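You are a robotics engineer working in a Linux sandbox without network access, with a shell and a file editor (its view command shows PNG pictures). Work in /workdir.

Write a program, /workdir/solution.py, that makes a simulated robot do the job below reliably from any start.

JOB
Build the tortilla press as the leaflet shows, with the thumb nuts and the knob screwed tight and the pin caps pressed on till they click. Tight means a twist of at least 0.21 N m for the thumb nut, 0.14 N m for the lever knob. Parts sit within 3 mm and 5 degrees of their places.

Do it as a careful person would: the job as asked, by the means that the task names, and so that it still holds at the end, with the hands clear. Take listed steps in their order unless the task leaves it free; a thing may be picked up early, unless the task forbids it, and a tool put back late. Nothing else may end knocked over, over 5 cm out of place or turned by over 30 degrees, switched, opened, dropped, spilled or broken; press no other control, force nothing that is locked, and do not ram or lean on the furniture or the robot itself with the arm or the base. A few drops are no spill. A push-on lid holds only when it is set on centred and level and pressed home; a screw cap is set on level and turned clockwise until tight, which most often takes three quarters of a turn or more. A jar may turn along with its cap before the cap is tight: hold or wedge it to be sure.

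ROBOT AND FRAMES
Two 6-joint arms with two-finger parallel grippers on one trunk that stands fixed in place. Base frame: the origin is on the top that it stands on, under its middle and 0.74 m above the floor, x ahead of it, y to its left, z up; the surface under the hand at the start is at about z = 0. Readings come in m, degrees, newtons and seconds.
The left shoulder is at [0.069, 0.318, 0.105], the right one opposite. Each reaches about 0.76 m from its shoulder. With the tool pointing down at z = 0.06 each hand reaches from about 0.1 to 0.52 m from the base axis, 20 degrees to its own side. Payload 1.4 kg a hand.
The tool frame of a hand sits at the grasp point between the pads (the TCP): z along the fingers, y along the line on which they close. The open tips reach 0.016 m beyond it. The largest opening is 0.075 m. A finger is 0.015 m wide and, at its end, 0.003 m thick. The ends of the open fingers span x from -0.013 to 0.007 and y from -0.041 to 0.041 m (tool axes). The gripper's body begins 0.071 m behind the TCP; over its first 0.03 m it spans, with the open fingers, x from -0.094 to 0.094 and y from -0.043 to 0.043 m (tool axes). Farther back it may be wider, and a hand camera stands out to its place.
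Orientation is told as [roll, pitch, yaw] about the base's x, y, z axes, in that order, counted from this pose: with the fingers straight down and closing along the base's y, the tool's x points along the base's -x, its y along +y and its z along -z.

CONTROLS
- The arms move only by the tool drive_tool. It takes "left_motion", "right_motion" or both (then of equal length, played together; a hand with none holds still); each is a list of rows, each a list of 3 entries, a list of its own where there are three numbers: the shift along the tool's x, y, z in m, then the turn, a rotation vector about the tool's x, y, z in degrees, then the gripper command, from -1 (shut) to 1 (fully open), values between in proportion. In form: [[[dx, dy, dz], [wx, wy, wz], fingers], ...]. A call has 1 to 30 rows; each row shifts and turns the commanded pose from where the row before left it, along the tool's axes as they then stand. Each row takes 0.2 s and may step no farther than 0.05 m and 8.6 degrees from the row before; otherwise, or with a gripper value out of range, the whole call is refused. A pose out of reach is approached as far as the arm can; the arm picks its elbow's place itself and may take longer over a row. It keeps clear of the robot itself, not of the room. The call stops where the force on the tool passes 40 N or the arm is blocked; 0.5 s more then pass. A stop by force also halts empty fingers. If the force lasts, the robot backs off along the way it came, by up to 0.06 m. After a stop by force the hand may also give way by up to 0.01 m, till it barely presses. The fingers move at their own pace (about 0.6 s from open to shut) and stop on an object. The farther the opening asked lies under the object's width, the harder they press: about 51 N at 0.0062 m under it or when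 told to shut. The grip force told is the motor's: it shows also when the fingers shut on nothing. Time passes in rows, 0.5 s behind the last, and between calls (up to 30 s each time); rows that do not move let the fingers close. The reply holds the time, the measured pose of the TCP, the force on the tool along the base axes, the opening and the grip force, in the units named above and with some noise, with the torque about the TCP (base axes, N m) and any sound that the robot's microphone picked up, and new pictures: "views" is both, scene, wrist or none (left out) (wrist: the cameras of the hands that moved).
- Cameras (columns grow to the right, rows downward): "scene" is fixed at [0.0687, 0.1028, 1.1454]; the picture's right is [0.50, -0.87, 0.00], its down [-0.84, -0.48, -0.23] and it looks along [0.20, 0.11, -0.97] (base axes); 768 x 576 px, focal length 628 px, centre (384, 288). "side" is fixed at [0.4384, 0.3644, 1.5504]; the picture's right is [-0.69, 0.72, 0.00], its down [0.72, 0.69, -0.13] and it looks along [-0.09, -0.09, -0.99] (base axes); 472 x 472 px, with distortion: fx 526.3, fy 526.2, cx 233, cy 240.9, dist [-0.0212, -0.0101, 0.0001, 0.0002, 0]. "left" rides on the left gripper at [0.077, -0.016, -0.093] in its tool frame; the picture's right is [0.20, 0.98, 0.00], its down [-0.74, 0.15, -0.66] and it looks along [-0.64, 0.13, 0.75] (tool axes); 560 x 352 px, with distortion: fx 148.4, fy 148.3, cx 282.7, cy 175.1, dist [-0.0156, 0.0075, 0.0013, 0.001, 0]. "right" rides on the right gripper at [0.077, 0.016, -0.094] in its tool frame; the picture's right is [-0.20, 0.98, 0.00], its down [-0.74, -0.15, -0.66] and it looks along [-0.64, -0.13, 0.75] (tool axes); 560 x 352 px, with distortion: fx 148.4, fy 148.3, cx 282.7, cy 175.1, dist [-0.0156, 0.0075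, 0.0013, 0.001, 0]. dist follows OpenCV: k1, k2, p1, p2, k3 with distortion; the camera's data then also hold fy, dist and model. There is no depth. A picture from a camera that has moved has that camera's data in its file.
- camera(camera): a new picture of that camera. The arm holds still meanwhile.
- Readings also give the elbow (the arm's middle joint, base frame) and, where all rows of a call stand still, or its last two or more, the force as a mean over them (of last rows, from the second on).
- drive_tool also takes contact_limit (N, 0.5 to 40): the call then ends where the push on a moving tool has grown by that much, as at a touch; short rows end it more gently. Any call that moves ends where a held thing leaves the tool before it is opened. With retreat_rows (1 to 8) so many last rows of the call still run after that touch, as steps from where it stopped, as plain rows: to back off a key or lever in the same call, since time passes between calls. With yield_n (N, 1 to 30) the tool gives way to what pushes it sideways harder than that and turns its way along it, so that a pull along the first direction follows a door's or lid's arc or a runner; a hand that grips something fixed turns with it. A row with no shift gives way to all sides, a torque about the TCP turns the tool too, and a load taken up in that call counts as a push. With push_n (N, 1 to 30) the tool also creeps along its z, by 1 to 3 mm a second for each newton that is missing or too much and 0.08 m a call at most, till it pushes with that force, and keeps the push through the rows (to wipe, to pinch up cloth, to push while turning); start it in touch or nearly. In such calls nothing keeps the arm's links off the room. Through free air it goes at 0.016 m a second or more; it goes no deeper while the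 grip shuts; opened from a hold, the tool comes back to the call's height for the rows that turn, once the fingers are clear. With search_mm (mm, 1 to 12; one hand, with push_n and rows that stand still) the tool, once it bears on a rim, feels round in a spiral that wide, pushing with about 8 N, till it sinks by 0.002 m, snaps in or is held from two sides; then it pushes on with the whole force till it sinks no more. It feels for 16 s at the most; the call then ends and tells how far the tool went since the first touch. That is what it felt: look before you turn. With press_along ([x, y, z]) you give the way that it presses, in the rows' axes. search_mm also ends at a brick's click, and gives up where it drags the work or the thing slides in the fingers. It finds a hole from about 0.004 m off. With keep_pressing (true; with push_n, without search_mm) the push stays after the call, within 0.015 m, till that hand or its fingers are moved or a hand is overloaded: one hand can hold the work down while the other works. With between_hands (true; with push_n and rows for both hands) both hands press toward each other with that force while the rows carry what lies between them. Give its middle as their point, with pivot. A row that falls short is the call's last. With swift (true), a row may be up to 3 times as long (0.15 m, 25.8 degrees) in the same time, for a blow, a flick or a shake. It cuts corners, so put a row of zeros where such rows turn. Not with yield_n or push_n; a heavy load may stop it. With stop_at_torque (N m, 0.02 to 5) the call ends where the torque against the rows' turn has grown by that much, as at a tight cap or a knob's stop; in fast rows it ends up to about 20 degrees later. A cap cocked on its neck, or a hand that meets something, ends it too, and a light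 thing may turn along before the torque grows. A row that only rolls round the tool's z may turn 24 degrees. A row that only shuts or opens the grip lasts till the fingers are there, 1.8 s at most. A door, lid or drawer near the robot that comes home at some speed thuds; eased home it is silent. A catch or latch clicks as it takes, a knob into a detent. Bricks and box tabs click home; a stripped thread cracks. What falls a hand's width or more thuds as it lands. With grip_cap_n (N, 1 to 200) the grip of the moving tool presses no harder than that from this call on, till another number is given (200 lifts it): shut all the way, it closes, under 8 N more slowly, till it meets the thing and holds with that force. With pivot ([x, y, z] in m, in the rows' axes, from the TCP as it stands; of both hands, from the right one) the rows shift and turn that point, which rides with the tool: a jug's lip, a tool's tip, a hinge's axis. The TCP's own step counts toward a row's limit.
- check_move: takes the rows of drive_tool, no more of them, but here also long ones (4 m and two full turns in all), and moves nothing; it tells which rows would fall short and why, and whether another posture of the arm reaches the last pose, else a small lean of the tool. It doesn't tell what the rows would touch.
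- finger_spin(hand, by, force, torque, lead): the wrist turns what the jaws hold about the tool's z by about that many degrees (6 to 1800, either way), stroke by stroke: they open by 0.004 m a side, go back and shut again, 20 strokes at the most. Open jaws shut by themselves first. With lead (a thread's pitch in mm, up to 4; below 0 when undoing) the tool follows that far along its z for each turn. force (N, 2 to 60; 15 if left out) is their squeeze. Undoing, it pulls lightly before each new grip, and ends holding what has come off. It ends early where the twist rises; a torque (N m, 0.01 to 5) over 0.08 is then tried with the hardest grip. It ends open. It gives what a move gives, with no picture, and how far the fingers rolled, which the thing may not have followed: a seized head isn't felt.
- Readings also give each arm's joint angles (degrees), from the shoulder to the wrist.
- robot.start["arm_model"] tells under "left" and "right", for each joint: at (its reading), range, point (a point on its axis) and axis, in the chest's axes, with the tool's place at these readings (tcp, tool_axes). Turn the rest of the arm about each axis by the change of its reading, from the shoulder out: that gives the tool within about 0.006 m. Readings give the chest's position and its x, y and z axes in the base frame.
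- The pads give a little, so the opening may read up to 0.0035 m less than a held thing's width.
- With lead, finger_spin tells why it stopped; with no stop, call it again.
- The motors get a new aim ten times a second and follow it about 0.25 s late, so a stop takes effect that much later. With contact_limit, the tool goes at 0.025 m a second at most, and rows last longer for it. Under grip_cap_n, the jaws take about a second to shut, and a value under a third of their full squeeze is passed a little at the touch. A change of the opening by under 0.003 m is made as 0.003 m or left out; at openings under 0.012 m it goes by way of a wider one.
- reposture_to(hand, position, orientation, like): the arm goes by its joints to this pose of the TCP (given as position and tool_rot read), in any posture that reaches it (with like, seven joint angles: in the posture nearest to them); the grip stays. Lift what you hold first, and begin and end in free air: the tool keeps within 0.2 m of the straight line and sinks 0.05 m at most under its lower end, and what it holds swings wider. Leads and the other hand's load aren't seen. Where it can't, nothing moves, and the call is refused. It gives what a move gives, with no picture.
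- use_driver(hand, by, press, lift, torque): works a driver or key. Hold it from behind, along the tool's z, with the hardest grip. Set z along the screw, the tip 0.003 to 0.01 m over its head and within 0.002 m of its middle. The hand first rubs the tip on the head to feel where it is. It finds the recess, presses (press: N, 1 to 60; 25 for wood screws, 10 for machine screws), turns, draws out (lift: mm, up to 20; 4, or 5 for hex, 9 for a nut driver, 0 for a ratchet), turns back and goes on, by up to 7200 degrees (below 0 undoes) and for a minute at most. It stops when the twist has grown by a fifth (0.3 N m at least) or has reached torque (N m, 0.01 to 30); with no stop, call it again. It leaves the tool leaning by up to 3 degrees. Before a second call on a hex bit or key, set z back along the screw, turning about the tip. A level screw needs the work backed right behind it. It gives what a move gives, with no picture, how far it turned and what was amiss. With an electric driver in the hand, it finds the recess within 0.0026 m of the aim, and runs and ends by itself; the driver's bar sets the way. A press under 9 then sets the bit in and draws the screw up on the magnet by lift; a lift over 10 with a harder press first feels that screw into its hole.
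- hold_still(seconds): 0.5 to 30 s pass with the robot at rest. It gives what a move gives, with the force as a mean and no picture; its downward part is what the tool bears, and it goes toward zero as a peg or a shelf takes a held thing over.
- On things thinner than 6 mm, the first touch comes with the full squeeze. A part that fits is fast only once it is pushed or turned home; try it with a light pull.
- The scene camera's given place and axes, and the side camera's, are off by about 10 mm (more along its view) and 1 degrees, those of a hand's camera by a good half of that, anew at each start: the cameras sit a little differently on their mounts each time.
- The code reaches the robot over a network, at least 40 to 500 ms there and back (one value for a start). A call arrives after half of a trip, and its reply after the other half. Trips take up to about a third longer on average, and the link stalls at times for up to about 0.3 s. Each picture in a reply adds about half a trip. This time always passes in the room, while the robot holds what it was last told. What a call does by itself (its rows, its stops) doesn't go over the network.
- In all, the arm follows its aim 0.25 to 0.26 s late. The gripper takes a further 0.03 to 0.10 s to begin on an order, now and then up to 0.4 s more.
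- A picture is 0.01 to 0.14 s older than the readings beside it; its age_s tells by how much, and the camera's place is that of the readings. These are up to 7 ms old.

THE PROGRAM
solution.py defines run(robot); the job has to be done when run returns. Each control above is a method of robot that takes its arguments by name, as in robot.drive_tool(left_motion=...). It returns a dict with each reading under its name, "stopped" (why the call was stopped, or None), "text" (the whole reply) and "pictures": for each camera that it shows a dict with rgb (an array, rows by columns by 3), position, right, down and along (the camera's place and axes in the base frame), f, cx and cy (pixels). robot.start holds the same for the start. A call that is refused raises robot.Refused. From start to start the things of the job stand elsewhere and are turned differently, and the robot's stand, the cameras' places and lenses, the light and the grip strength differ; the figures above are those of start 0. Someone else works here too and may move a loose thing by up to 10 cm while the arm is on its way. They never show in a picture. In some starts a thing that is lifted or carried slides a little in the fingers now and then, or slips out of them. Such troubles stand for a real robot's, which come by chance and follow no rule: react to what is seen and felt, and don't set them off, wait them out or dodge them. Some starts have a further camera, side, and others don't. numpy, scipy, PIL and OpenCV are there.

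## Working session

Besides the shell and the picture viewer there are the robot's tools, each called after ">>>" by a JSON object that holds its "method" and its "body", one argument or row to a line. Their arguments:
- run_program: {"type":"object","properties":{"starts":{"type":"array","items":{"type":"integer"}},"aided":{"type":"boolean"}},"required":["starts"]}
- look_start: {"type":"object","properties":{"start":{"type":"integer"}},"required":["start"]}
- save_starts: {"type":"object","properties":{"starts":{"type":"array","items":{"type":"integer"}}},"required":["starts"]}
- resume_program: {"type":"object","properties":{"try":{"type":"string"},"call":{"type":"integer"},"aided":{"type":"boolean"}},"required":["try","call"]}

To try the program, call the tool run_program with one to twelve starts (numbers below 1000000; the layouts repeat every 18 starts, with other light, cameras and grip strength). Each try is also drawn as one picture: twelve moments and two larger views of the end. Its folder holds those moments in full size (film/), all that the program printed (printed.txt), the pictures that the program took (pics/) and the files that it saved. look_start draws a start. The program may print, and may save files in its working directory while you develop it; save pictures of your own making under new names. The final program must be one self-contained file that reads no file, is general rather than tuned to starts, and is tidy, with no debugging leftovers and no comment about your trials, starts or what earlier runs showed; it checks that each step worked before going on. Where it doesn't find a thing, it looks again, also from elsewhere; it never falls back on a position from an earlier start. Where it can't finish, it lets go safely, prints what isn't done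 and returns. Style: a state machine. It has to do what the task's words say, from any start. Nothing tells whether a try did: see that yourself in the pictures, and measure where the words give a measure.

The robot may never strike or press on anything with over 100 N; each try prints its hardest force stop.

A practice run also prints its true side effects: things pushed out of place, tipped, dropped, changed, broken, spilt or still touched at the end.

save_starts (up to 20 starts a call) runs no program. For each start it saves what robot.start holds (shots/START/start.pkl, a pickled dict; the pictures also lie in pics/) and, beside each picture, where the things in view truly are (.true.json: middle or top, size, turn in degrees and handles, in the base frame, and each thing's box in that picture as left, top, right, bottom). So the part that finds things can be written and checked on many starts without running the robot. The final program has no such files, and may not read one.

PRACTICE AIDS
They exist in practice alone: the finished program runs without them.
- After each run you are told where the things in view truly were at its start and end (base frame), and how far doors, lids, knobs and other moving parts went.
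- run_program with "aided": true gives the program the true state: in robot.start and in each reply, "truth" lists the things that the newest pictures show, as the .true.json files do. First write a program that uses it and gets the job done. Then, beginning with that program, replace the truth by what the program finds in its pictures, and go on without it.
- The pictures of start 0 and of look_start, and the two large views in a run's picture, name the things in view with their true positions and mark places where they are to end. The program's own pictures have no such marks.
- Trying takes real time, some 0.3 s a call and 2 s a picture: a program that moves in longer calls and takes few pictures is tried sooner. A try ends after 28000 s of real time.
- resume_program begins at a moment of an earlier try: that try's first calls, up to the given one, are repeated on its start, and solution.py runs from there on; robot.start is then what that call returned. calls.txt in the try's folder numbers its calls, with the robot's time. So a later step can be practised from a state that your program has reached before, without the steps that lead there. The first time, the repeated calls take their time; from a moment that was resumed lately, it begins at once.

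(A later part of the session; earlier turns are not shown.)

```bash
cd /workdir; cat src/s08_rig.py src/s10_plan.py
```

```text
# ---------------------------------------------------------------------------------------------
# Moving and looking
# ---------------------------------------------------------------------------------------------

SHUT = 0.0
STICTION = np.array([0.7, 1.3, 0.9, 1.5, 1.5, 1.5])
FADING = np.linspace(1, 0, 14) * np.resize((1, -1), 14)
GOOD_FIT = 0.2


def quiet_dither(q):
    """A joint wiggle that frees every joint from its friction and moves the TCP least."""
    wiggles = grid(*[(1, -1)] * 6) * STICTION
    motion = wiggles @ body_jacobian(q).T * (1, 1, 1, 0.03, 0.03, 0.03)
    return wiggles[norm(motion).argmin()]


def rows_for(arm, plan):
    """The robot's rows for a list of (aim, opening), from the arm's present aim."""
    poses = arm.as_read(np.array([arm.aim] + [aim for aim, _ in plan]))
    steps = [untwist(inv(a) @ b) for a, b in zip(poses, poses[1:])]
    return [[step[:3].tolist(), (step[3:] / DEG).tolist(), float(np.clip(2 * opening / FULL_OPENING - 1, -1, 1))]
            for step, (_, opening) in zip(steps, plan)]


class Rig:
    """The robot and what it believes about the room."""

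    def __init__(self, robot):
        self.robot, self.reply = robot, robot.start
        self.belief = Belief()
        self.arms = [Arm(self.belief, name, robot.start) for name in SIDES]
        self.things, self.snaps = [], 0
        balls = [arm.balls(arm.q, arm.width) for arm in self.arms]
        self.walls = np.max([(centres @ WALL_WAYS.T + radii[:, None]).max(0) for centres, radii in balls], 0)

    def other(self, arm):
        return self.arms[arm is self.arms[0]]

    def space(self, arm, opening=None, without=(), carrying=True):
        other = self.other(arm)
        solids = [(t.shape, t.pose) for t in self.things if t is not arm.held and t not in without]
        load = (arm.held.shape, arm.held.local) if arm.held and carrying else None
        opening = arm.width if opening is None else opening
        return Space(arm, opening, solids, self.walls, other.balls(other.q, other.width), load)

    def call(self, control, **arguments):
        try:
            self.reply = getattr(self.robot, control)(**arguments)
        except self.robot.Refused as refusal:
            raise Trouble(f"{control} was refused: {refusal}")
        self.snaps += "snap" in self.reply["text"]
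        for arm in self.arms:
            arm.take_reading(self.reply)
        return self.reply

    def permits(self, arm, qs):
        """Asks the robot whether it would take a hand through these joint angles."""
        rows = rows_for(arm, [(q, arm.opening) for q in qs])
        return "fall short" not in self.robot.check_move(**{arm.name + "_motion": rows})["text"]

    def drive(self, plans, **options):
        """Plays (aim, opening) lists, one for each arm given. Tells why it stopped, if it did."""
        count = max(map(len, plans.values()))
        for first in range(0, count, 30):
            motions = {}
            for arm, plan in plans.items():
                part = (plan + plan[-1:] * (count - len(plan)))[first:first + 30]
                motions[arm.name + "_motion"] = rows_for(arm, part)
                arm.aim, arm.opening = part[-1]
            reply = self.call("drive_tool", **motions, **options)
            stopped = reply["stopped"] or ("as far as the arm can" in reply["text"] and "it fell short")
            if stopped:
                for arm in plans:
                    arm.aim, arm.aim_known = arm.q, False
                return stopped
        return None

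    def rows_through(self, arm, qs, stride, start=None):
        """A plan through joint angles in steps of at most stride (m), from the present aim."""
        plan, last = [], arm.aim if start is None else start
        for q in qs:
            fine = np.linspace(last, arm.command(q), 9)
            tools = chain(fine)[-1]
            steps = np.array([apart(a, b) for a, b in zip(tools, tools[1:])]).max(0) * 8
            count = int(np.ceil(max(steps[0] / stride, steps[1] / min(8.2, stride * 400), 1e-6)))
            plan += [(aim, arm.opening) for aim in np.linspace(last, fine[-1], count + 1)[1:]]
            last = fine[-1]
        return plan

    def reach(self, arm, T):
        q = arm.solve(T)
        if not np.all(arm.slack(q) > -1):
            raise Trouble(f"the {arm.name} hand cannot reach there")
        return q

    def line(self, arm, T):
        """Joint angles along the straight way from where the hand is to T."""
        count = 1 + int(apart(arm.hand.pose, T)[0] / 0.015)
        return self.reach(arm, between(arm.hand.pose, T, np.arange(1, count + 1) / count))

    def slide(self, arm, T, stride=0.01, **options):
        return self.drive({arm: self.rows_through(arm, self.line(arm, T), stride)}, **options)

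    def set_fingers(self, arm, opening):
        if self.drive({arm: [(arm.aim, opening)] * 2}):
            raise Trouble("the fingers were stopped")

    def resume_aim(self, arm):
        """Tells the arm a pose outright, so that the relative rows start from a known one."""
        arm.bias = np.zeros(6)
        q = arm.command(arm.q)
        T = arm.as_read(q)
        angles = Rotation.from_matrix((T @ DOWN)[:3, :3]).as_euler("xyz", degrees=True)
        with suppress(Trouble):
            self.call("reposture_to", hand=arm.name, position=T[:3, 3].tolist(), orientation=angles.tolist(),
                      like=list(self.reply[arm.name + "_joint angles"]))
            arm.aim, arm.aim_known = q, True

    def travel(self, arm, q, opening=None):
        """Goes to joint angles through free air; the fingers close at once, or open once there is room."""
        if not arm.aim_known or np.abs(arm.bias).max() > 1:
            self.resume_aim(arm)
        space = self.space(arm, None if opening is None else min(opening, arm.width))
        path = space.route(arm.q, q)
        if path is None:
            arm.mishaps.append(arm.frames(q)[-1])
            raise Trouble(f"no free way for the {arm.name} arm")
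        plan = [(arm.aim, arm.opening)]
        for a, b in zip(path, path[1:]):
            pieces = np.linspace(a, b, 2 + int(norm((b - a) * JOINT_PACE) / 22))
            gaps = space.clearance(np.linspace(a, b, 3 * len(pieces) - 2))
            for i, piece in enumerate(pieces[1:]):
                stride = np.clip(0.012 + gaps[3 * i:3 * i + 4].min(), 0.015, 0.035 if arm.held else 0.048)
                plan += self.rows_through(arm, [piece], stride, plan[-1][0])
        if opening is not None:
            aims = np.array([aim for aim, _ in plan])
            cramped = (opening > arm.width + 1 * MM) & (self.space(arm, opening).clearance(aims) < 0.006)
            first = np.flatnonzero(cramped).max(initial=-3) + 3
            plan[first:] = [(aim, opening) for aim in aims[min(first, len(aims) - 1):]]
        stopped = self.drive({arm: plan})
        if stopped or np.abs(arm.q - q).max() > 10:
            arm.aim_known = False
            raise Trouble(f"the {arm.name} arm did not get through: {stopped}")

    def miss(self, arm, T):
        """How far the hand is from T; with a part in it, how far across its way that part's keys are."""
        if arm.held is None:
            return max(apart(arm.hand.pose, T)[0], apart(arm.hand.pose, T)[1] * 0.5 * MM)
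        how, error = HANDLING[arm.held.kind], inv(T @ arm.held.local) @ arm.held.pose
        misses = (apply(error, how.keys) - how.keys) * how.weights
        return max(norm(misses).max(), apart(arm.hand.pose, T)[1] * 0.5 * MM)

    def settle(self, arm, T, tolerance, tries=5):
        """Brings the hand to rest at T nearby, wiggling the joints out of their friction."""
        q = self.reach(arm, T)
        for _ in range(tries):
            if self.miss(arm, T) < tolerance:
                return True
            wiggle = quiet_dither(q)
            plan = self.rows_through(arm, self.line(arm, T), 0.01)[:-1]
            if self.drive({arm: plan + [(arm.command(q) + wiggle * share, arm.opening) for share in FADING]}):
                raise Trouble(f"the {arm.name} hand met something")
            arm.bias = np.clip(arm.bias + 0.8 * (q - arm.q), -4, 4)
        return self.miss(arm, T) < tolerance

    def screen(self, viewer, but=()):
        """A test for which points, given in a camera's frame, are hidden from it or nearly so."""
        into = inv(viewer.pose)
        solids = [(t.shape, into @ t.pose) for t in self.things if t not in but] + [(STAND, into)]
        centres, radii = [], []
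        for arm in self.arms:
            own = arm.camera is viewer
            balls = arm.balls(arm.q, arm.width)
            centres.append(apply(into, balls[0][:LINK_BALL_COUNT if own else None]))
            radii.append(balls[1][:LINK_BALL_COUNT if own else None])
            if own and arm.hand not in but:
                hand = into @ arm.hand.pose
                solids += [(FINGERS[s], hand @ shift(y=s * arm.width / 2)) for s in (-1, 1)] + [(PALM, hand)]
        centres, radii = np.vstack(centres), np.concatenate(radii)
        solids = [(shape, inv(T), apply(T, shape.middle), shape.radius + 0.002) for shape, T in solids]

        def hidden(points):
            far = norm(points)
            along = np.clip(points @ centres.T / far[:, None], 0, far[:, None])
            mask = ((centres ** 2).sum(1) - 2 * along * (points @ centres.T) / far[:, None] + along ** 2
                    < radii ** 2).any(1)
            for shape, U, middle, radius in solids:
                ahead = points @ middle / far
                near = ~mask & (middle @ middle - ahead ** 2 < radius ** 2) & (ahead - radius < far)
                if near.any():
                    mask[near] = shape.hides(U[:3, 3], apply(U, points[near]), 1 * MM)
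            return mask
        return hidden

    def leeway(self, thing):
        """How a thing may have moved unnoticed: in the fingers, or where it stands loose."""
        for arm in self.arms:
            if arm.held is thing:
                swing = 4 if thing.shape.radius > 0.03 else 0.3
                return thing.looseness((2.5, 0.2, 2.5), (0.4, swing, 0.4), arm.hand.pose @ shift(z=0.008))
        if thing.parent is None:
            return thing.looseness((2, 2, 0.1), (0.05, 0.05, 12 if thing.kind == "cap" else 1.5))
        return None

    def may_have_swung(self, thing):
        return thing.kind in SWIVELLING and self.belief.relation(thing.parent, thing)[2][5, 5] > (0.3 * DEG) ** 2

    def assembly(self, thing):
        """A thing with all that is fitted to it and has not swung, and their shape as one."""
        members = [thing]
        for member in members:
            members += [t for t in self.things if t.parent is member and not self.may_have_swung(t)]
        if len(members) == 1:
            return members, thing.shape
        shape = Shape()
        for member in members:
            shape.join(member.shape, inv(thing.pose) @ member.pose)
        return members, shape.done()

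    def observe(self, picture, viewer, thing, leeway=None, plausible=lambda T: True):
        """Fits a thing, with all that is fitted to it, where it is expected; believes a good fit."""
        members, shape = self.assembly(thing)
        T, _, prior = self.belief.relation(viewer, thing)
        hidden = self.screen(viewer, members)
        fit, looser = fit_shape(picture, shape, T, prior, hidden), np.zeros((6, 6))
        for freedom, margin in () if leeway is None else ((leeway, 0.01), (12 * leeway, 0.05)):
            moved = fit_shape(picture, shape, T, prior + freedom, hidden)
            if moved and moved.score > GOOD_FIT and moved.size > 25 and plausible(T @ twist(moved.offset)):
                gain = (moved.score - (fit.score if fit else 0) - margin) * moved.size
                before, after = (painted_share(picture, thing.kind, U, hidden) for U in (T, T @ twist(moved.offset)))
                if gain > 3 and after > before - 0.2 and evidence(moved, prior + freedom) > evidence(moved, prior) + 2:
                    fit, looser = moved, freedom
        if fit is None or fit.score < GOOD_FIT or fit.size < 15 or not plausible(T @ twist(fit.offset)):
            return None
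        thing.blur(looser)
        self.belief.absorb(viewer, thing, fit)
        return fit

    def picture(self, camera):
        return Picture(self.robot.camera(camera=camera)["pictures"][camera])

    def wrist_picture(self, arm):
        """A picture from a hand's camera; the first ones also tell how the camera sits."""
        picture = self.picture(arm.name)
        if arm.finger_fits < 5 and arm.held is None:
            T, _, prior = self.belief.relation(arm.camera, arm.hand)
            fit = fit_shape(picture, draw_finger_lines(arm.side, arm.width), T, prior,
                            self.screen(arm.camera, [arm.hand]))
            if fit and fit.score > 0.35:
                self.belief.absorb(arm.camera, arm.hand, fit)
                arm.finger_fits += 1
        return picture


# ---------------------------------------------------------------------------------------------
# Choosing hands, grips and places
# ---------------------------------------------------------------------------------------------

HOVER = 0.035
WIDE, NARROW = 0.014, 0.007
STROKE_STEP = 12
SNAP_FORCE = 18.0
FURTHER_RELAY = 12.0

# grip: the hand in the thing's frame. way: along which it leaves. place: where the thing goes.
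Move = namedtuple("Move", "cost arm thing grip way place is_relay")
Strokes = namedtuple("Strokes", "cost arm axis grip sweep")
Options = namedtuple("Options", "poses ways costs")


def cheapest(poses, ways, costs):
    """Keeps the cheapest option in each row."""
    rows, best = np.arange(len(costs)), costs.argmin(1)
    return Options(poses[rows, best], np.broadcast_to(ways, costs.shape + (3,))[rows, best], costs[rows, best])


def yielding(arm, qs, way):
    """A cost for how far the aims must lie beyond the hand to press along way."""
    aims = qs + joint_torques(qs, [(6, PINCH, way * SNAP_FORCE)]) * (1 / NM_PER_DEGREE + arm.joints.sag)
    lead = norm((chain(aims)[-1] - chain(qs)[-1])[:, :3, 3])
    return 2 * (lead / 0.1) ** 2 + 5 * ramp(arm.slack(aims), 2, -4)


class Planner(Finder):
    def room(self, arm, opening, without, alone=False):
        """An empty hand's space with the other arm parked, or left out."""
        space, other = self.space(arm, opening, without, carrying=False), self.other(arm)
        space.other = None if alone else other.balls(self.parking(other), FULL_OPENING)
        return space

    def rate_picks(self, arm, thing, T, ask=False):
        """For each grip, the best way to take a thing lying at T: from above, or along the fingers."""
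        how = HANDLING[thing.kind]
        space = self.room(arm, how.width + WIDE, [thing])
        poses = T @ how.turns @ grip_poses(thing.kind)[:, None]
        ways = np.concatenate([np.broadcast_to(Z, poses.shape[:2] + (3,)), -poses[..., :3, 2]], 1)
        poses = np.concatenate([poses, poses], 1)
        costs = np.where(ways[..., 2] > 0.6, space.rate(poses, ways, HOVER) + 2 * (1 - ways[..., 2]), np.inf)
        if ask:
            costs[self.barred(space, poses, ways, costs + grip_costs(thing.kind)[:, None])] = np.inf
        return cheapest(poses, ways, costs)

    def barred(self, space, poses, ways, costs):
        """Which picks to drop: those near an arm's foot, but for a few that the robot says it allows."""
        arm, near, allowed = space.arm, np.isfinite(costs), 0
        qs = arm.solve(raised(poses[near][:, None], (HOVER, HOVER / 2, 0), ways[near][:, None]))
        near[near.copy()] = np.minimum(space.zone_gap(qs[:, 0]), space.zone_gap(qs[:, -1])) < 0.022
        worth = near & (costs < costs[~near].min(initial=np.inf))
        for i in np.argsort(np.where(worth, costs, np.inf), None)[:min(worth.sum(), 30)]:
            i = np.unravel_index(i, costs.shape)
            for each in self.arms:
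                self.park(each)
            if abs(arm.opening - space.opening) > 1 * MM:
                self.set_fingers(arm, space.opening)
            outward = unit(min(((poses[i] - mount)[:3, 3] * (1, 1, 0) for mount in MOUNTS.values()), key=norm))
            hover, grip = arm.solve(raised(raised(poses[i], (HOVER, 0), ways[i]), -0.003, outward))
            outside = space.nudged(hover, outward * 0.08)
            stations = [arm.q, OVERLOOK + SWIVEL * outside[0] / 2, outside]
            if self.permits(arm, [*np.linspace(*stations[:2], 8)[1:], *np.linspace(*stations[1:], 8)[1:], hover, grip]):
                near[i], allowed = False, allowed + 1
                if allowed == 4:
                    break
        return near

    def rate_puts(self, arm, thing, T, pin=None):
        """For each grip, the best way to bring a thing to T; a cap needs the other hand on its pin."""
        how = HANDLING[thing.kind]
        poses, way = T @ how.seat_turns @ grip_poses(thing.kind)[:, None], T[:3, :3] @ how.way
        costs = self.room(arm, how.width + NARROW, [thing], pin).rate(poses, way, how.travel)
        if pin:
            good = np.isfinite(costs)
            costs[good] += self.rate_pairs(arm, poses[good], pin)[1].min(0, initial=np.inf)
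        return cheapest(poses, way, costs)

    def rate_holds(self, arm, thing):
        """The ways to take hold of a pin's head or a cap where it sits."""
        space = self.room(arm, HANDLING[thing.kind].width + WIDE, [thing], alone=True)
        poses = thing.pose @ ANY_ROLL @ np.array([grip.pose for grip in HOLDS[thing.kind]])[:, None]
        costs = space.rate(poses, -poses[..., :3, 2], HOVER)
        return poses[np.isfinite(costs)], costs[np.isfinite(costs)]

    def rate_pairs(self, arm, poses, pin):
        """The other hand's holds on a pin, and the cost of each with each of this hand's poses at the cap."""
        other, way = self.other(arm), pin.pose[:3, 1]
        if not len(poses) or arm.side * way[1] > 0:
            return [], np.zeros((0, len(poses)))
        holds, costs = self.rate_holds(other, pin)
        if not len(holds):
            return [], np.zeros((0, len(poses)))
        qs, other_qs = arm.solve(poses), other.solve(holds)
        balls, (others, radii) = arm.balls(qs, 0.03), other.balls(other_qs, 0.03)
        gaps = np.array([ball_clearance(*balls, centres, radii) for centres in others])
        costs = (costs + yielding(other, other_qs, -way))[:, None] + yielding(arm, qs, way)
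        return holds, np.where(gaps > 0.004, costs + 3 * ramp(gaps, 0.025, 0) ** 2, np.inf)

    def plan_move(self, things, T, pin=None):
        """The best move of one of things to T, or else to a place from which it can go on to T."""
        puts = {arm: self.rate_puts(arm, things[0], T, pin) for arm in self.arms}
        picks = {(thing, arm): self.rate_picks(arm, thing, thing.pose, ask=True) for thing in things for arm in self.arms}
        move = min((self.join(arm, thing, picks[thing, arm], puts[arm]) for thing, arm in picks),
                   key=lambda move: move.cost)
        if move.cost > 4 + min(options.costs.min() for options in puts.values()):
            for thing in things:
                relay = self.plan_relay(thing, {arm: picks[thing, arm] for arm in self.arms}, puts)
                move = relay if relay and relay.cost + 2 < move.cost else move
        if move.cost > 100:
            raise Trouble(f"no grip takes the {things[0].kind} to its place")
        return move

    def join(self, arm, thing, picks, puts):
        costs = picks.costs + puts.costs + grip_costs(thing.kind)
        i = costs.argmin()
        grip = inv(thing.pose) @ picks.poses[i]
        return Move(costs[i], arm, thing, grip, picks.ways[i], puts.poses[i] @ inv(grip), False)

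    def plan_regrip(self, thing):
        """The best grip on a part where it sits."""
        picks = {arm: self.rate_picks(arm, thing, thing.pose) for arm in self.arms}
        move = min((self.join(arm, thing, picks[arm], picks[arm]) for arm in self.arms), key=lambda move: move.cost)
        if move.cost > 100:
            raise Trouble(f"no hand can take the {thing.kind} again")
        return move

    def vacant_spots(self, thing):
        """Poses at which a thing could lie on the table, and how far from everything else."""
        cells = grid(np.arange(80) * 0.01, np.arange(-100, 100) * 0.01, [0.005])
        gaps = np.minimum((self.walls - cells @ WALL_WAYS.T).min(1), cells[:, 0])
        for shape, T in [(t.shape, t.pose) for t in self.things if t is not thing] + [(STAND, np.eye(4))]:
            for height in (0, 0.03):
                gaps = np.minimum(gaps, shape_distance(shape, apply(inv(T), cells + Z * height)))
        random = np.random.default_rng(len(self.belief.frames) + int(self.reply["t"]))
        spots = stands(random.uniform((0.05, -0.7, 0), (0.62, 0.7, 360), (12000, 3))) @ GUISES[thing.kind].lying
        body = grid(*(np.linspace(a, b, 2 + int((b - a) / 0.02)) for a, b in zip(thing.shape.low[:2], thing.shape.high)), [0])
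        i, j = np.moveaxis(np.rint(apply(spots, body)[..., :2] / 0.01).astype(int), -1, 0)
        room = gaps.reshape(80, 200)[np.clip(i, 0, 79), np.clip(j + 100, 0, 199)].min(1)
        return spots[room > 0.015], room[room > 0.015]

    def plan_relay(self, thing, picks, puts):
        """A move to a free place on the table, where some hand can take the thing anew."""
        spots, room = self.vacant_spots(thing)
        puts = {arm: options._replace(costs=np.minimum(options.costs, options.costs.min() + FURTHER_RELAY))
                for arm, options in puts.items()}
        turns = HANDLING[thing.kind].turns
        poses = turns[turns[:, 2, 2] > 0.99][::1 + len(turns) // 12] @ grip_poses(thing.kind)[:, None]
        spots, room = (values[:300000 // poses[..., 0, 0].size] for values in (spots, room))
        first, second = [], []
        for arm in self.arms:
            into, tools = inv(arm.foot.pose), spots[:, None, None] @ poses
            slack = np.minimum(*(arm.slack(unchain(into @ shift(z=z) @ tools) - arm.joints.offsets) for z in (0, HOVER)))
            costs = 2 * ramp(slack.max(2), 12, 0) ** 2 + 1e3 * (slack.max(2) < 3) + grip_costs(thing.kind)
            first.append((costs + picks[arm].costs).min(1))
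            second.append((costs + puts[arm].costs).min(1))
        extras = 2 * ramp(room, 0.045, 0.01) ** 2 + 2 * norm(spots[:, :3, 3] - thing.centre)
        hopes = np.min(first, 0) + np.min(second, 0) + extras
        best = None
        for i in np.argsort(hopes)[:25]:
            if hopes[i] > (best.cost - 0.7 if best else 100):
                break
            there = {arm: self.rate_picks(arm, thing, spots[i]) for arm in self.arms}
            move = min((self.join(arm, thing, picks[arm], there[arm]) for arm in self.arms), key=lambda m: m.cost)
            cost = move.cost + extras[i] + min(self.join(arm, thing, there[arm], puts[arm]).cost for arm in self.arms)
            if cost < (best.cost if best else 100):
                best = move._replace(cost=cost, is_relay=True)
        return best

    def plan_set_down(self, arm):
        """The move that puts what a hand holds on a free place near by."""
        thing, how = arm.held, HANDLING[arm.held.kind]
        spots, room = self.vacant_spots(thing)
        costs = 2 * ramp(room, 0.045, 0.01) ** 2 + 5 * norm(spots[:, :3, 3] - thing.centre)
        poses = spots[:, None] @ how.turns[::1 + len(how.turns) // 12] @ inv(thing.local)
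        costs = np.where((arm.slack(arm.solve(poses)) > 8) & (poses[..., 2, 2] < -0.4), costs[:, None], np.inf)
        likeliest = costs.argsort(None)[:300]
        poses, costs = poses.reshape(-1, 4, 4)[likeliest], costs.ravel()[likeliest]
        costs += self.room(arm, how.width + WIDE, [thing]).rate(poses, Z, HOVER)
        if not np.isfinite(costs).any():
            raise Trouble(f"there is no place for the {thing.kind}")
        return Move(costs.min(), arm, thing, inv(thing.local), Z, poses[costs.argmin()] @ thing.local, True)

    def plan_strokes(self, thing, T):
        """The hand and grip that can turn a part at its seat T farthest in one stroke."""
        plans = []
        for arm in self.arms:
            axes, grips = T @ turn(2, -np.arange(0, 360, STROKE_STEP)), grip_poses(thing.kind)
            space = self.room(arm, HANDLING[thing.kind].width + WIDE, [thing])
            poses = axes @ grips[:, None]
            costs = space.rate(poses, Z, 0.02)
            costs[np.isfinite(costs)] += 3 * (space.zone_gap(arm.solve(poses[np.isfinite(costs)])) < 0.02)
            for limit, extra in ((2.6, 0), (6, 10)):
                runs = np.stack([np.roll(costs < limit, -k, 1) for k in range(len(axes))], -1).cumprod(-1).sum(-1)
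                for grip, run, cost in zip(grips, runs, grip_costs(thing.kind)):
                    sweep = min(run.max() - 1, 15) * STROKE_STEP
                    if sweep > 0:
                        start = (run.argmax() + (run.max() - 1 - sweep // STROKE_STEP) // 2) % len(axes)
                        plans.append(Strokes(200 / sweep + cost + extra, arm, axes[start], grip, sweep))
        if not plans:
            raise Trouble(f"no hand can turn the {thing.kind}")
        return min(plans, key=lambda plan: plan.cost)
```

```bash
cd /workdir; cat src/s09_search.py; cat dev/hook.py dev/x16.py
```

```text
# ---------------------------------------------------------------------------------------------
# Finding the parts
# ---------------------------------------------------------------------------------------------

# A sighting counts when its likeness in colour plus twice its edge score reaches the bar.
Guise = namedtuple("Guise", "count paint lying yaws bar")
GUISES = {
    "base": Guise(1, "wood", shift(), range(-90, 90, 10), 2.0),
    "plate": Guise(1, "wood", shift(), range(0, 360, 10), 1.85),
    "leaflet": Guise(1, "print", turn(1, 30), range(-42, 43, 7), 1.9),
    "lever": Guise(1, "wood", shift(), range(0, 180, 5), 1.85),
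    "hinge": Guise(1, "light", shift(), range(0, 180, 9), 1.85),
    "fork": Guise(1, "dark", shift(), range(0, 180, 9), 1.7),
    "rest": Guise(1, "wood", shift(), range(0, 180, 10), 1.6),
    "pad": Guise(1, "light", shift(), range(0, 180, 15), 2.0),
    "knob": Guise(1, "red", shift(), range(0, 360, 360), 1.9),
    "nut": Guise(4, "brass", shift(), range(0, 360, 360), 1.8),
    "pin": Guise(2, "dark", at(z=11.2), range(0, 360, 12), 1.35),
    "cap": Guise(2, "red", at(z=11.1), range(-60, 90, 60), 1.4),
}
RIVALS = (("base", "plate"), ("leaflet",), ("lever", "hinge", "fork", "rest", "pad"), ("knob", "nut", "pin", "cap"))
GROOVES = [end @ at(x, 29) for end in TWICE for x in (-30, 30)]
TWO_ENDED, PROVEN = ("base", "plate", "lever", "cap"), 4.0
RING, MATCH = 32, 0.5
SWIVEL = np.eye(6)[0]
OVERLOOK, DRAWN_UP, LEANING_OUT = np.array([(0, 0, -5, 85, 0, 0), (0, -22, -8, 78, 0, 0), (0, 10, -20, 80, 0, 0)])
TOUR = ((0, 90), (45, -100), (-40, 0), (15, 0), (-55, 100), (0, -100), (60, 90), (-55, -100))


@cache
def probes(kind):
    """Points inside a part as it lies, and two rings round it: on the table and at its top."""
    shape, lying = SHAPES[kind], GUISES[kind].lying
    points = np.random.default_rng(0).uniform(shape.low, shape.high, (4000, 3))
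    inner = np.any([(points @ normals.T < offsets - 1 * MM).all(1) for normals, offsets, *_ in shape.solids], 0)
    body = apply(lying, shape.points)
    hull = cv2.convexHull(body[:, :2].astype(np.float32), clockwise=False)[:, 0]
    sides = np.roll(hull, -1, 0) - hull
    ends = np.cumsum(norm(sides))
    stations = np.linspace(0, ends[-1], RING, endpoint=False)
    i = np.searchsorted(ends, stations)
    along = unit(sides[i])
    rim = hull[i] + sides[i] - along * (ends[i] - stations)[:, None]
    rim += along[:, ::-1] * (1, -1) * (0.005 + 0.04 * shape.radius)
    return np.vstack([ring(rim, 0), ring(rim, body[:, 2].max()), apply(lying, points[inner][:48])])


@cache
def marks(kind):
    """The edges of a part that would lie elsewhere if it were turned end for end."""
    shape = copy.copy(SHAPES[kind])
    odd = cKDTree(apply(TWICE[1], shape.points)).query(shape.points)[0] > 2 * MM
    shape.samples = [np.vstack(shape.samples)[odd]]
    return shape.done()


def marks_proof(picture, kind, T, hidden):
    """How much better a part's marks meet the picture's edges at T than turned end for end."""
    fits = [refine(picture, marks(kind), U, spread(0.3, 0.1), hidden, np.zeros(6)) for U in T @ TWICE]
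    return sum(sign * (fit.score - 0.22) * fit.size for sign, fit in zip((1, -1), fits) if fit)


def mouth_proof(picture, kind, T, hidden):
    """Whether a cap's end that faces the camera has a hole in it, or none, as it should at T."""
    facing = unit(inv(T)[:3, 3])[1]
    face = np.vstack([disc(radius, corners=16) for radius in (6.8, 8, 1.2, 2.5, 3.8)])
    points = apply(T, ring(face, np.sign(facing) * CAP_HALF, "y") * MM)
    if abs(facing) < 0.5 or norm(T[:3, 3]) > 0.3 or hidden(points).any() or not picture.cells(points)[0].all():
        return 0.0
    values, plane = picture.rgb[picture.cells(points)][:, 0], np.c_[face, np.ones(len(face))]
    misses = values - plane @ np.linalg.lstsq(plane[:32], values[:32], rcond=None)[0]
    rim, middle = (np.sqrt(np.mean(some ** 2)) for some in (misses[:32], misses[32:]))
    return np.sign(facing) * np.clip(6 * (middle / (rim + 0.5) - 1.9), -5, 5) * (rim < 5)


def painted_share(picture, kind, T, hidden):
    """How much of what can be seen of a part at T has the part's colour."""
    points = apply(T @ inv(GUISES[kind].lying), probes(kind)[2 * RING:])
    cells = picture.cells(points)
    shown = (cells[0] > 0) & ~hidden(points)
    return picture.paints[GUISES[kind].paint][cells][shown].sum() / (shown.sum() + 1)


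def largest_first(thing):
    return thing.kind == "leaflet", -thing.shape.radius


def stands(spots):
    """Poses on the table from rows of x, y and yaw."""
    poses = turn(2, spots[:, 2])
    poses[:, :2, 3] = spots[:, :2]
    return poses


def onto_table(camera, points):
    """Where the lines of sight through points meet the table, all in the camera's frame."""
    fall = np.maximum(-points @ camera[2, :3], 0.1 * norm(points))
    return points * (camera[2, 3] / fall)[..., None]


def resemblance(picture, kind, cells, free):
    """From a part's probes: the share of it in free view, and how much that looks like the part."""
    free = free * (cells[0] > 0)
    paint, table = (picture.paints[name][cells] * free for name in (GUISES[kind].paint, "table"))
    shown = free[..., 2 * RING:].mean(-1)
    painted = (paint + free - table)[..., 2 * RING:].mean(-1) / np.maximum(shown, 0.01) - 1
    other = free - paint if kind == "leaflet" else np.maximum(table, 0.4 * (free - paint))
    clear = np.maximum(other[..., :RING], other[..., RING:2 * RING])
    known = np.maximum(np.minimum(free[..., :RING], free[..., RING:2 * RING]), clear)
    return shown, np.maximum(painted, 0) * (clear + 0.5 * (1 - known)).mean(-1)


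class Search:
    """Looks through one picture for parts of the right colour and outline with table round them."""

    def __init__(self, picture, camera, hidden):
        self.picture, self.into, self.eye = picture, inv(camera), camera[:3, 3]
        columns, rows = (np.arange(2, size, 4) for size in picture.size)
        self.rays = picture.rays(grid(rows, columns)[:, ::-1])
        covered = hidden(onto_table(camera, self.rays)).reshape(len(rows), -1).astype(np.uint8)
        self.free = 1 - cv2.resize(cv2.dilate(covered, np.ones((2, 2))), tuple(picture.size))

    def match(self, kind, poses, in_view):
        """Scores for poses on the table; they fade where less than the share in_view is shown."""
        scores = []
        for some in np.array_split(poses, 1 + len(poses) // 1000):
            cells = self.picture.cells(apply(self.into @ some, probes(kind)))
            shown, likeness = resemblance(self.picture, kind, cells, self.free[cells])
            scores.append(likeness * ramp(shown, in_view - 0.3, in_view))
        return np.concatenate(scores)

    def candidates(self, kind, count, walls, in_view):
        """The likeliest poses on the table for a kind of part."""
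        shape, guise = SHAPES[kind], GUISES[kind]
        breadth = np.median(shape.high - shape.low)
        step, centre = np.clip(breadth / 5, 0.004, 0.02), probes(kind)[2 * RING:].mean(0)
        places = grid(np.arange(-0.02, walls[0] + 0.02, step), np.arange(-walls[2], walls[1], step), centre[2:])
        far, cells = norm(places - self.eye), self.picture.cells(apply(self.into, places))
        painted = cv2.dilate(self.picture.paints[guise.paint], np.ones((5, 5)))[cells] > 0.5
        places = places[painted & (self.picture.paints["table"][cells] < 0.6) & (self.free[cells] > 0) & (cells[0] > 0)
                        & (self.eye[2] > 0.4 * far) & (self.picture.focal[0] * breadth > 8 * far)]
        spots = np.c_[np.repeat(places[:, :2], len(guise.yaws), 0), np.tile(guise.yaws, len(places))]
        spots[:, :2] -= apply(turn(2, spots[:, 2]), centre)[:, :2]
        scores = self.match(kind, stands(spots), in_view)
        found = []
        while len(found) < count and len(spots) and scores.max() > 0.6 * MATCH:
            spot = spots[scores.argmax()]
            scores[norm(spots[:, :2] - spot[:2]) < max(0.6 * shape.radius, 0.016)] = 0
            for share in (0.5, 0.25):
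                near = spot + grid(*[range(-2, 3)] * 3) * share * (step, step, guise.yaws.step % 360)
                values = self.match(kind, stands(near), in_view)
                spot = near[values > values.max() - 0.01].mean(0)
            found.append(stands(spot[None])[0])
        return found


class Finder(Rig):
    """Keeps track of which things are found and which are missing."""

    def __init__(self, robot):
        super().__init__(robot)
        self.missing = [Thing(self.belief, kind) for kind, guise in GUISES.items() for _ in range(guise.count)]
        self.fixed_cameras = {name: Frame(self.belief, None, Picture(data).stated_pose, spread((10, 10, 15), 1))
                              for name, data in robot.start["pictures"].items() if name not in SIDES}

    def forget(self, thing):
        thing.hand_to(None)
        self.things.remove(thing)
        self.missing.append(thing)

    def doubt(self, viewer, thing):
        """How far, across the line of sight, a thing may lie from where a camera expects it."""
        T, _, covariance = self.belief.relation(viewer, thing)
        sight = unit(inv(T)[:3, 3] - thing.shape.middle)
        A = (np.eye(3) - np.outer(sight, sight)) @ adjoint(pose(None, -thing.shape.middle))[:3]
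        return np.sqrt(np.trace(A @ covariance @ A.T))

    def recheck(self, picture, viewer, thing, leeway=None):
        """Measures a thing that lies on the table; forgets it if it plainly is not there."""
        hidden, guise = self.screen(viewer, [thing]), GUISES[thing.kind]

        def probe(T):
            points = apply(T @ inv(guise.lying), probes(thing.kind))
            return picture.cells(points), ~hidden(onto_table(viewer.pose, points))

        T = inv(viewer.pose) @ thing.pose
        doubt = self.doubt(viewer, thing) / thing.shape.radius
        (rows, columns), free = probe(T)
        shown = (free & (rows > 0))[2 * RING:]
        if doubt > 0.6 + 0.006 / thing.shape.radius or (shown.mean() < 0.15 and thing.kind != "base"):
            return None
        fit = self.observe(picture, viewer, thing, leeway,
                           lambda U: doubt < 0.2 or resemblance(picture, thing.kind, *probe(U))[1] > 0.3)
        sight = viewer.pose[:3, 3] - thing.centre
        pixels = picture.focal[0] * np.median(thing.shape.high - thing.shape.low) / norm(sight)
        if doubt < 0.3 and pixels > 8 and not (fit and 1.3 + 2 * fit.score > guise.bar):
            bare = (picture.paints["table"][rows, columns][2 * RING:] * shown).mean()
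            plain = shown.mean() > 0.85 and norm(sight) < 0.25 and unit(sight)[2] > 0.7
            if bare > (0.55 if fit or thing.kind != "base" else 0.12) or plain and not (fit and thing.kind == "base"):
                self.forget(thing)
                return None
        if fit:
            thing.seen_close |= norm(sight) < 0.3 and shown.mean() > 0.6
            self.tell_ends(picture, viewer, thing)
        return fit

    def tell_ends(self, picture, viewer, thing):
        """Weighs the marks that tell one end of a thing from the other; turns it round if they say so."""
        if thing.kind in TWO_ENDED and thing.proof < 5 * PROVEN:
            T, hidden = inv(viewer.pose) @ thing.pose, self.screen(viewer, [thing])
            thing.proof += (mouth_proof if thing.kind == "cap" else marks_proof)(picture, thing.kind, T, hidden)
            if thing.proof < -1:
                thing.rebase(TWICE[1])
                thing.proof = -thing.proof

    def crowded(self, thing, viewer):
        """Whether a thing would lie in another, or could be one of its kind that is known already."""
        points = apply(thing.pose @ inv(GUISES[thing.kind].lying), probes(thing.kind)[2 * RING:])
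        for other in self.things:
            if (shape_distance(other.shape, apply(inv(other.pose), points)) < 0).mean() > 0.2:
                return True
            if other.kind == thing.kind and norm(other.centre - thing.centre) < 0.015 + 2.5 * self.doubt(viewer, other):
                return True
        return False

    def try_place(self, picture, viewer, thing, stand):
        """Sets a missing thing where the search puts it, and gives its fit there."""
        guise = GUISES[thing.kind]
        thing.put(None, stand @ guise.lying, spread(0.01, 0.01))
        thing.blur(thing.looseness((60, 60, 0.15), (0.05, 0.05, 0.45 * guise.yaws.step)))
        if self.crowded(thing, viewer):
            return None
        T, _, prior = self.belief.relation(viewer, thing)
        sight = unit(inv(T)[:3, 3] - thing.shape.middle)
        located = np.pad(np.eye(3) - np.outer(sight, sight), (0, 3)) / (0.002 + 0.045 * thing.shape.radius) ** 2
        fit = fit_shape(picture, thing.shape, T, np.linalg.inv(np.linalg.inv(prior) + located), self.screen(viewer))
        return fit if fit and fit.score > GOOD_FIT and fit.size > 15 else None

    def offers(self, picture, viewer, search, kind, leniency):
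        """Places where a missing kind of part seems to lie, as (merit, kind, stand)."""
        wanted, in_view = [thing for thing in self.missing if thing.kind == kind], 0.9 - leniency
        places = search.candidates(kind, len(wanted) + 2, self.walls, in_view) if wanted else []
        if wanted and kind == "pin":
            places += [t.pose @ groove for t in self.things if t.kind == "rest" for groove in GROOVES]
        for stand in places:
            score = search.match(kind, stand[None], in_view)[0]
            fit = score > MATCH and self.try_place(picture, viewer, wanted[0], stand)
            if fit and score + 2 * fit.score > GUISES[kind].bar - leniency:
                yield score + 2 * fit.score - GUISES[kind].bar, kind, stand

    def scan(self, picture, viewer, leniency=0.0):
        """Checks the known things in a picture, and looks through it for the missing ones."""
        for thing in sorted(self.things, key=largest_first):
            if thing.parent is None:
                self.recheck(picture, viewer, thing, self.leeway(thing) if thing.kind == "cap" else None)
        search = Search(picture, viewer.pose, self.screen(viewer))
        self.note_table(picture, viewer, search)
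        for kinds in RIVALS:
            offers = [offer for kind in kinds for offer in self.offers(picture, viewer, search, kind, leniency)]
            for _, kind, stand in sorted(offers, key=lambda offer: -offer[0]):
                thing = next((thing for thing in self.missing if thing.kind == kind), None)
                fit = thing and self.try_place(picture, viewer, thing, stand)
                if fit:
                    self.belief.absorb(viewer, thing, fit)
                    self.missing.remove(thing)
                    self.things.append(thing)
                    thing.proof, thing.seen_close = 0.0, False
                    self.tell_ends(picture, viewer, thing)
            if offers:
                search = Search(picture, viewer.pose, self.screen(viewer))

    def note_table(self, picture, viewer, search):
< truncated lines 273-313 >
...rm)
        if np.abs(arm.q - q).max() > 8:
            self.travel(arm, q)

    def view(self, arm, thing, avoid=()):
        """Brings a hand's camera near a thing, away from the places to avoid; tells whether it could."""
        yaw, lean, back, aside = grid(np.arange(0, 360, 20), (20, 0, -20, -40), (0, 0.03, 0.07), (0.03, 0, -0.04)).T
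        poses = shift(*thing.centre) @ turn(2, yaw) @ turn(1, lean) @ DOWN
        poses = poses @ twist(np.outer(aside, np.r_[X, 0, 0, 0]) - np.outer(back + 0.07 + thing.shape.radius / 2, np.r_[Z, 0, 0, 0]))
        qs, eyes = arm.solve(poses), (poses @ arm.camera.local)[:, :3, 3]
        sights = unit(eyes - thing.centre)
        costs = norm(qs - arm.q) / 150 + back / 0.05 + np.abs(aside) / 0.06 + 3 * np.abs(sights[:, 2] - 0.8)
        if thing.kind == "cap":
            costs -= 5 * np.abs(sights @ thing.pose[:3, 1])
        for eye in avoid:
            costs += 3 * ramp(norm(eyes - eye), 0.15, 0)
        good, space = np.flatnonzero(arm.slack(qs) > 4), self.space(arm, FULL_OPENING)
        good = good[np.minimum(space.clearance(qs[good]), space.zone_gap(qs[good])) > 0.025]
        if len(good):
            self.travel(arm, qs[good[costs[good].argmin()]], FULL_OPENING)
        return len(good) > 0

    def watch(self, arm, thing, base, key=0, postures=()):
        """Brings a hand's camera to where it best tells how a part, near one of its keys, stands to the base.

        It keeps clear of the other arm, also in further postures. Tells whether it found a place.
        """
        how, other, count = HANDLING[thing.kind], self.other(arm), 8000
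        point, random = apply(thing.pose, how.keys[key]), np.random.default_rng(int(self.reply["t"]))
        yaw, lean, tilt, far = random.uniform((0, -70, -30, 0.07), (360, 30, 30, 0.24), (count, 4)).T
        poses = turn(2, yaw) @ turn(1, lean) @ turn(0, tilt) @ DOWN
        sights = unit(np.c_[random.uniform((-0.9, -0.7), (0.9, 0.1), (count, 2)), np.ones(count)]) * far[:, None]
        poses[:, :3, 3] = point - (poses[:, :3, :3] @ apply(arm.camera.local, sights)[..., None])[..., 0]
        qs = arm.solve(poses)
        qs = qs[arm.slack(qs) > 4][:400]
        space, balls = self.space(arm, FULL_OPENING), [other.balls(q, FULL_OPENING / 2) for q in (other.q, *postures)]
        space.other = tuple(map(np.concatenate, zip(*balls)))
        qs = qs[np.minimum(space.clearance(qs), space.zone_gap(qs)) > 0.025][:60]
        priors = {thing: spread(3, 3), base: spread(3, 1)}
        assemblies = {each: self.assembly(each) for each in priors}

        def vagueness(q):
            total = 0.0
            with arm.supposing(q):
                for each, (members, shape) in assemblies.items():
                    T = inv(arm.camera.pose) @ each.pose
                    chosen = arm.lens.outline(shape, T, self.screen(arm.camera, members), gap=4)[0]
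                    motion = arm.lens.sensitivity(shape, T, chosen)
                    after = np.linalg.inv(np.linalg.inv(priors[each]) + motion.T @ motion / (1 + len(chosen) / 100))
                    for mark in how.keys:
                        A = adjoint(inv(thing.pose @ shift(*mark)) @ each.pose)[:3] * how.weights[:, None]
                        total += np.trace(A @ after @ A.T)
            return total

        for q in sorted(qs, key=vagueness)[:3]:
            with suppress(Trouble):
                self.travel(arm, q, FULL_OPENING)
                return True
        return False

    def tour(self, wanted):
        """Looks over the table from ever more places, and ever less strictly, while wanted() holds."""
        for leniency in (0.0, 0.15, 0.3):
            for swivel, roll in TOUR:
                for name in self.fixed_cameras:
                    if wanted():
                        self.scan_with(name, leniency)
                for arm in self.arms:
                    q = OVERLOOK + arm.side * np.array([swivel, 0, 0, 0, 0, roll])
                    if wanted() and self.space(arm, FULL_OPENING).clearance(q[None])[0] > ROOMY:
                        self.travel(arm, q, FULL_OPENING)
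                        self.scan_with(arm, leniency)

    def seek(self, kind, wanted):
        """Looks for the missing things of a kind where they were last, then all over the table."""
        for thing in [thing for thing in self.missing if thing.kind == kind and thing.seen_close]:
            for arm in self.nearest_arms(thing):
                if wanted():
                    self.park(self.other(arm))
                    if self.view(arm, thing):
                        self.scan_with(arm)
        if wanted():
            for arm in self.arms:
                self.park(arm)
        self.tour(wanted)

    def inspect(self, thing, arms):
        """Looks at a thing from close by until it is measured and its ends are told apart."""
        eyes = []
        for arm in [arm for arm in arms for _ in range(2)]:
            if thing not in self.things or thing.seen_close and (thing.kind not in TWO_ENDED or thing.proof > PROVEN):
                return
            self.park(self.other(arm))
            if self.view(arm, thing, eyes):
                eyes.append(arm.camera.pose[:3, 3])
                self.scan_with(arm)

    def nearest_arms(self, thing):
        return sorted(self.arms, key=lambda arm: norm(arm.mount[:3, 3] - thing.centre))



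# ======================= development hook =======================
import os,sys,pickle,time,glob
np.set_printoptions(precision=2,suppress=True,linewidth=200)
_LOG=open('log.txt','w') if 'runs' in os.getcwd() else sys.stdout
DEV=dict(calls=0,pic=0,last=None,im=None,t=0)
def L(*a):
    print(f"[{DEV['calls']} {DEV['t']:.0f}s]",*a,file=_LOG); _LOG.flush()
def mmdeg(T): d=untwist(T); return np.r_[d[:3]/MM,d[3:]/DEG]
_call=Rig.call
def call(self,control,**kw):
    DEV['calls']+=1
    r=_call(self,control,**kw); DEV['t']=r['t']
    if control!='camera':
        s=control
        for a in self.arms:
            if a.name+'_motion' in kw or kw.get('hand')==a.name:
                s+=f" {a.name[0]} n={len(kw.get(a.name+'_motion',[]))} p={a.hand.pose[:3,3]/MM} lag={(a.as_read(a.q)[:3,3]-a.as_read(a.aim-(a.command(a.q)-a.q))[:3,3])/MM} dq={a.q-a.aim} F={r[a.name+'_wrist_force']} M={r[a.name+'_wrist_torque']} w={a.width/MM:.1f}/{r[a.name+'_finger_force']}"
                with open('joints.txt','a') as f: print(a.name,len(kw.get(a.name+'_motion',[])),-sum(f[2][2] for f in a.joints.load)/9.81,int(a.aim_known),*a.q,*a.aim,*r[a.name+'_wrist_force'],*r[a.name+'_wrist_torque'],file=f)
        extra=[l for l in r['text'].split('\n') if not l.startswith(('left_','right_','left joints allow','right joints allow','t:','chest','stops so far'))]
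        L(s,{k:v for k,v in kw.items() if 'motion' not in k and control!='reposture_to'} or '',r['stopped'] or '',' | '.join(extra)[:300])
    return r
Rig.call=call
_picture=Rig.picture
def picture(self,camera):
    DEV['calls']+=1; r=self.robot.camera(camera=camera); p=Picture(r['pictures'][camera])
    with open(f"view{DEV['calls']:04d}.pkl",'wb') as f: pickle.dump(dict(camera=camera,data={k:v for k,v in r['pictures'][camera].items() if k!='rgb'},truth=r.get('truth'),arms={a.name:(a.q,a.width,a.camera.pose,a.hand.pose,a.held and self.things.index(a.held)) for a in self.arms},things=[(t.kind,t.pose,t.parent is not None) for t in self.things]),f)
    DEV['truth']=r.get('truth')
    for a in self.arms:
        if a.name==camera:
            seat=inv(a.as_read(a.q))@p.stated_pose; d=mmdeg(DEV.setdefault(camera,seat)@inv(seat))
            L('picture',camera)
    return p
Rig.picture=picture
def _flush():
    if DEV['im'] is not None: cv2.imwrite(DEV['name'],DEV['im'][...,::-1],[cv2.IMWRITE_JPEG_QUALITY,88])
_observe=Rig.observe
_fit_shape=fit_shape
def fit_shape(*a):
    f=_fit_shape(*a); DEV.setdefault('fits',[]).append(f); DEV['args']=a; return f
def observe(self,picture,viewer,thing,*a,**k):
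    before=inv(viewer.pose)@thing.pose; t0=time.process_time(); DEV['fits']=[]
    fit=_observe(self,picture,viewer,thing,*a,**k); raw=fit or DEV['fits'][0]; _,shape,_,_,hidden=DEV['args']
    T=inv(viewer.pose)@thing.pose
    if DEV['last'] is not picture:
        DEV['last']=picture; DEV['im']=cv2.resize(picture.rgb,None,fx=2,fy=2,interpolation=cv2.INTER_CUBIC); DEV['name']=f"ov{DEV['calls']:04d}_{picture.size[0]}.jpg"
    U=T if fit or not raw else before@twist(raw.offset)
    i,_=picture.outline(shape,U,hidden,gap=2)
    for u in picture.project(apply(U,shape.rounded(i,inv(U)[:3,3]))): cv2.circle(DEV['im'],(int((u[0]*2+.5)*8),int((u[1]*2+.5)*8)),5,(0,255,0) if fit else (255,0,255),-1,cv2.LINE_AA,3)
    _flush()
    P=self.belief.relation(viewer,thing)[2]
    L('   see',thing.kind,('OK' if fit is DEV['fits'][0] else 'MOVED') if fit else 'NO',' '.join(f'{r.score:.2f}/{r.size:.0f}' if r else '-' for r in DEV['fits']),'d',mmdeg(inv(before)@U).round(1),'sd',np.sqrt(np.diag(P))/np.r_[[MM]*3,[DEG]*3],f'{time.process_time()-t0:.2f}s')
    return fit
Rig.observe=observe
def _aided_things(rig,leaflet=None):
    for t in rig.robot.start['truth']:
        k,T=truth_pose(t)
        if k!='leaflet': add_thing(rig,k,T)
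    if leaflet: add_thing(rig,'leaflet',shift(*leaflet[:2])@turn(2,leaflet[2])@shift(-0.0965)@turn(1,27),8)
def add_thing(rig,k,T,mm=2):
    th=Thing(rig.belief,k,T,spread(0.01,0.01)); th.blur(th.looseness((mm,mm,0.15),(0.05,0.05,mm*0.6))); rig.things.append(th); return th
def truth_report(rig,*kinds):
    for t in rig.reply.get('truth',[]):
        k,T=truth_pose(t)
        if k in kinds: L('TRUTH',{a:b for a,b in t.items() if a not in('box',)})
class _P(pickle.Pickler):
    def persistent_id(self,o):
        if o is DEV.get('robot'): return 'robot'
        if isinstance(o,type) and globals().get(o.__name__) is o and o.__module__==__name__: return 'class:'+o.__name__
        return None
class _U(pickle.Unpickler):
    def persistent_load(self,i): return DEV['robot'] if i=='robot' else globals()[i[6:]]
def checkpoint(obj,rig,tag=''):
    rig.call('hold_still',seconds=0.5); DEV['robot']=rig.robot; keep=rig.reply; rig.reply={k:v for k,v in keep.items() if k!='pictures'}
    with open(f"cp{DEV['calls']:04d}_{DEV['t']:.2f}.pkl",'wb') as f: _P(f).dump((DEV['calls'],obj))
    rig.reply=keep; L('CHECKPOINT',tag)
def restore(robot):
    if robot.start['t']<0.5: return None
    DEV['robot']=robot; start=os.getcwd().split('_')[-1]
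    files=sorted(f for f in glob.glob(f"/workdir/runs/*_{start}/cp*.pkl") if abs(float(f.split('_')[-1][:-4])-robot.start['t'])<0.011)
    DEV['calls'],obj=_U(open(files[-1],'rb')).load(); [setattr(a.joints,'load',[]) for a in obj.arms if not isinstance(a.joints.load,list)]; L('restored',files[-1]); return obj
_drive=Rig.drive
def drive(self,plans,**o):
    q0={a:(a.q.copy(),a.aim.copy()) for a in plans}
    st=_drive(self,plans,**o)
    if st and 'torque' not in st:
        for a,p in plans.items():
            L('PLAN from',q0[a][0].round(1),'now',a.q.round(1)); [L('  row',i+1,x[0].round(1),(a.as_read(x[0])[:3,3]/MM).round(0)) for i,x in enumerate(p[:30])]
    return st
Rig.drive=drive
_forget=Finder.forget
def forget(self,t): L('FORGET',t.kind,t.centre/MM); _forget(self,t)
Finder.forget=forget
_scan=Finder.scan
def scan(self,*a,**k):
    before=list(self.missing); t0=time.process_time(); _scan(self,*a,**k)
    L('SCAN found',[(t.kind,(t.centre[:2]/MM).round().tolist()) for t in self.things if t in before],'missing',[t.kind for t in self.missing],f'{time.process_time()-t0:.1f}s')
Finder.scan=scan

_permits=Rig.permits
def permits(self,arm,qs):
    DEV['calls']+=1; r=self.robot.check_move(**{arm.name+'_motion':rows_for(arm,[(q,arm.opening) for q in qs])}); L('ASK',arm.name,qs[-1].round(),r['text'][:120]); return 'fall short' not in r['text']
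Rig.permits=permits
# whole job with checkpoints at each tick_off / survey end
def _wrap(name):
    f=getattr(Job,name)
    def g(self):
        L('STATE',name,self.step.name); t0=time.process_time()
        try: r=f(self)
        except Trouble as e:
            L('TROUBLE',e); DEV['troubles']=DEV.get('troubles',0)+1
            if DEV['troubles']>=TROUBLES: L('ABORT'); checkpoint(self,self,'abort'); return None
            raise
        if DEV['calls']>CALLS: L('ABORT calls'); return None
        if name=='choose': m=self.move; L('MOVE',m.arm.name,round(m.cost,2),'relay' if m.is_relay else '',m.thing.centre/MM,'way',m.way,'grip',mmdeg(m.grip).round(0),f'{time.process_time()-t0:.1f}s')
        if name in('tick_off','survey','set_down','tighten') or (name=='fit' and self.step.kind in SCREWED+('cap',)): checkpoint(self,self,f'{name} done={self.done}')
        if name=='finish': self.picture('scene'); [self.picture(a.name) for a in self.arms]
        if name=='tick_off' and self.done>=LAST: return None
        return r
    setattr(Job,name,g)
for _n in 'survey tick_off choose fetch set_down fit refit tighten press review recover finish give_up'.split(): _wrap(_n)
def _after(cls,name,report):
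    f=getattr(cls,name)
    def g(self,*a,**k):
        t0=time.process_time(); r=f(self,*a,**k); report(self,r,time.process_time()-t0,*a,**k); return r
    setattr(cls,name,g)
_after(Finder,'watch',lambda s,r,t,arm,*a,**k:L('WATCH',arm.name,r,(inv(s.base.pose)@arm.camera.pose)[:3,3]/MM,f'{t:.1f}s'))
_after(Hands,'short_of',lambda s,r,t,arm,T,way:L('WORK',round(r/MM,1),mmdeg(inv(T@arm.held.local)@arm.held.pose)))
_after(Hands,'work_in',lambda s,r,t,*a:L('SHORT',round(r/MM,1)))
_after(Fitter,'screw',lambda s,r,t,th,arm,ax,g,sw:L('SCREWED',arm.name,sw,'lean',round(np.degrees(np.arccos(-g[2,2])))))
_after(Hands,'stroke',lambda s,r,t,arm,th,*a:L('STROKE',a[-1],r[0],round(heading(r[1])),r[1][:3,3]/MM,'left',round(s.thread_left(th)/MM,1)))
_after(Fitter,'take_again',lambda s,r,t,thing,*a:L('RETAKEN',thing.kind))
_sits=sits
def sits(thing,T,above=0.0):
    r=_sits(thing,T,above); k=HANDLING[thing.kind].keys; who=sys._getframe(1).f_code.co_name
    if who in('insert','check_seat') or not r: L('SITS',who,r,round(norm(apply(inv(T)@thing.pose,k)-k).max()/MM,1),mmdeg(inv(T)@thing.pose))
    return r
_look=Finder.look
def look(self,arm,*w,**k):
    r=_look(self,arm,*w,**k)
    if sys._getframe(1).f_code.co_name=='review':
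        st=[s for s in LEAFLET if s.kind==w[0].kind][0]; L('ASIDE',arm.name,r,apply(inv(self.base.pose@st.seat)@w[0].pose,HANDLING[st.kind].keys)[:,1]/MM)
    return r
Finder.look=look
def run(robot):
    job=restore(robot)
    if job is None: job=Job(robot); state=job.survey
    else:
        if 'base' not in vars(job):
            job.base=job.fitted['base']; job.snaps=0; job.tight=False
            for n,a in(('wear pad','plate'),('knob','lever')):
                if n in job.fitted: job.fitted[n].hand_to(job.fitted[a])
        job.attempts=0; state=job.next_step
        if job.done==len(LEAFLET): job.done-=1; job.tight=True
    try: job.run(state)
    except Exception:
        import traceback; traceback.print_exc(file=_LOG); _LOG.flush(); raise
```

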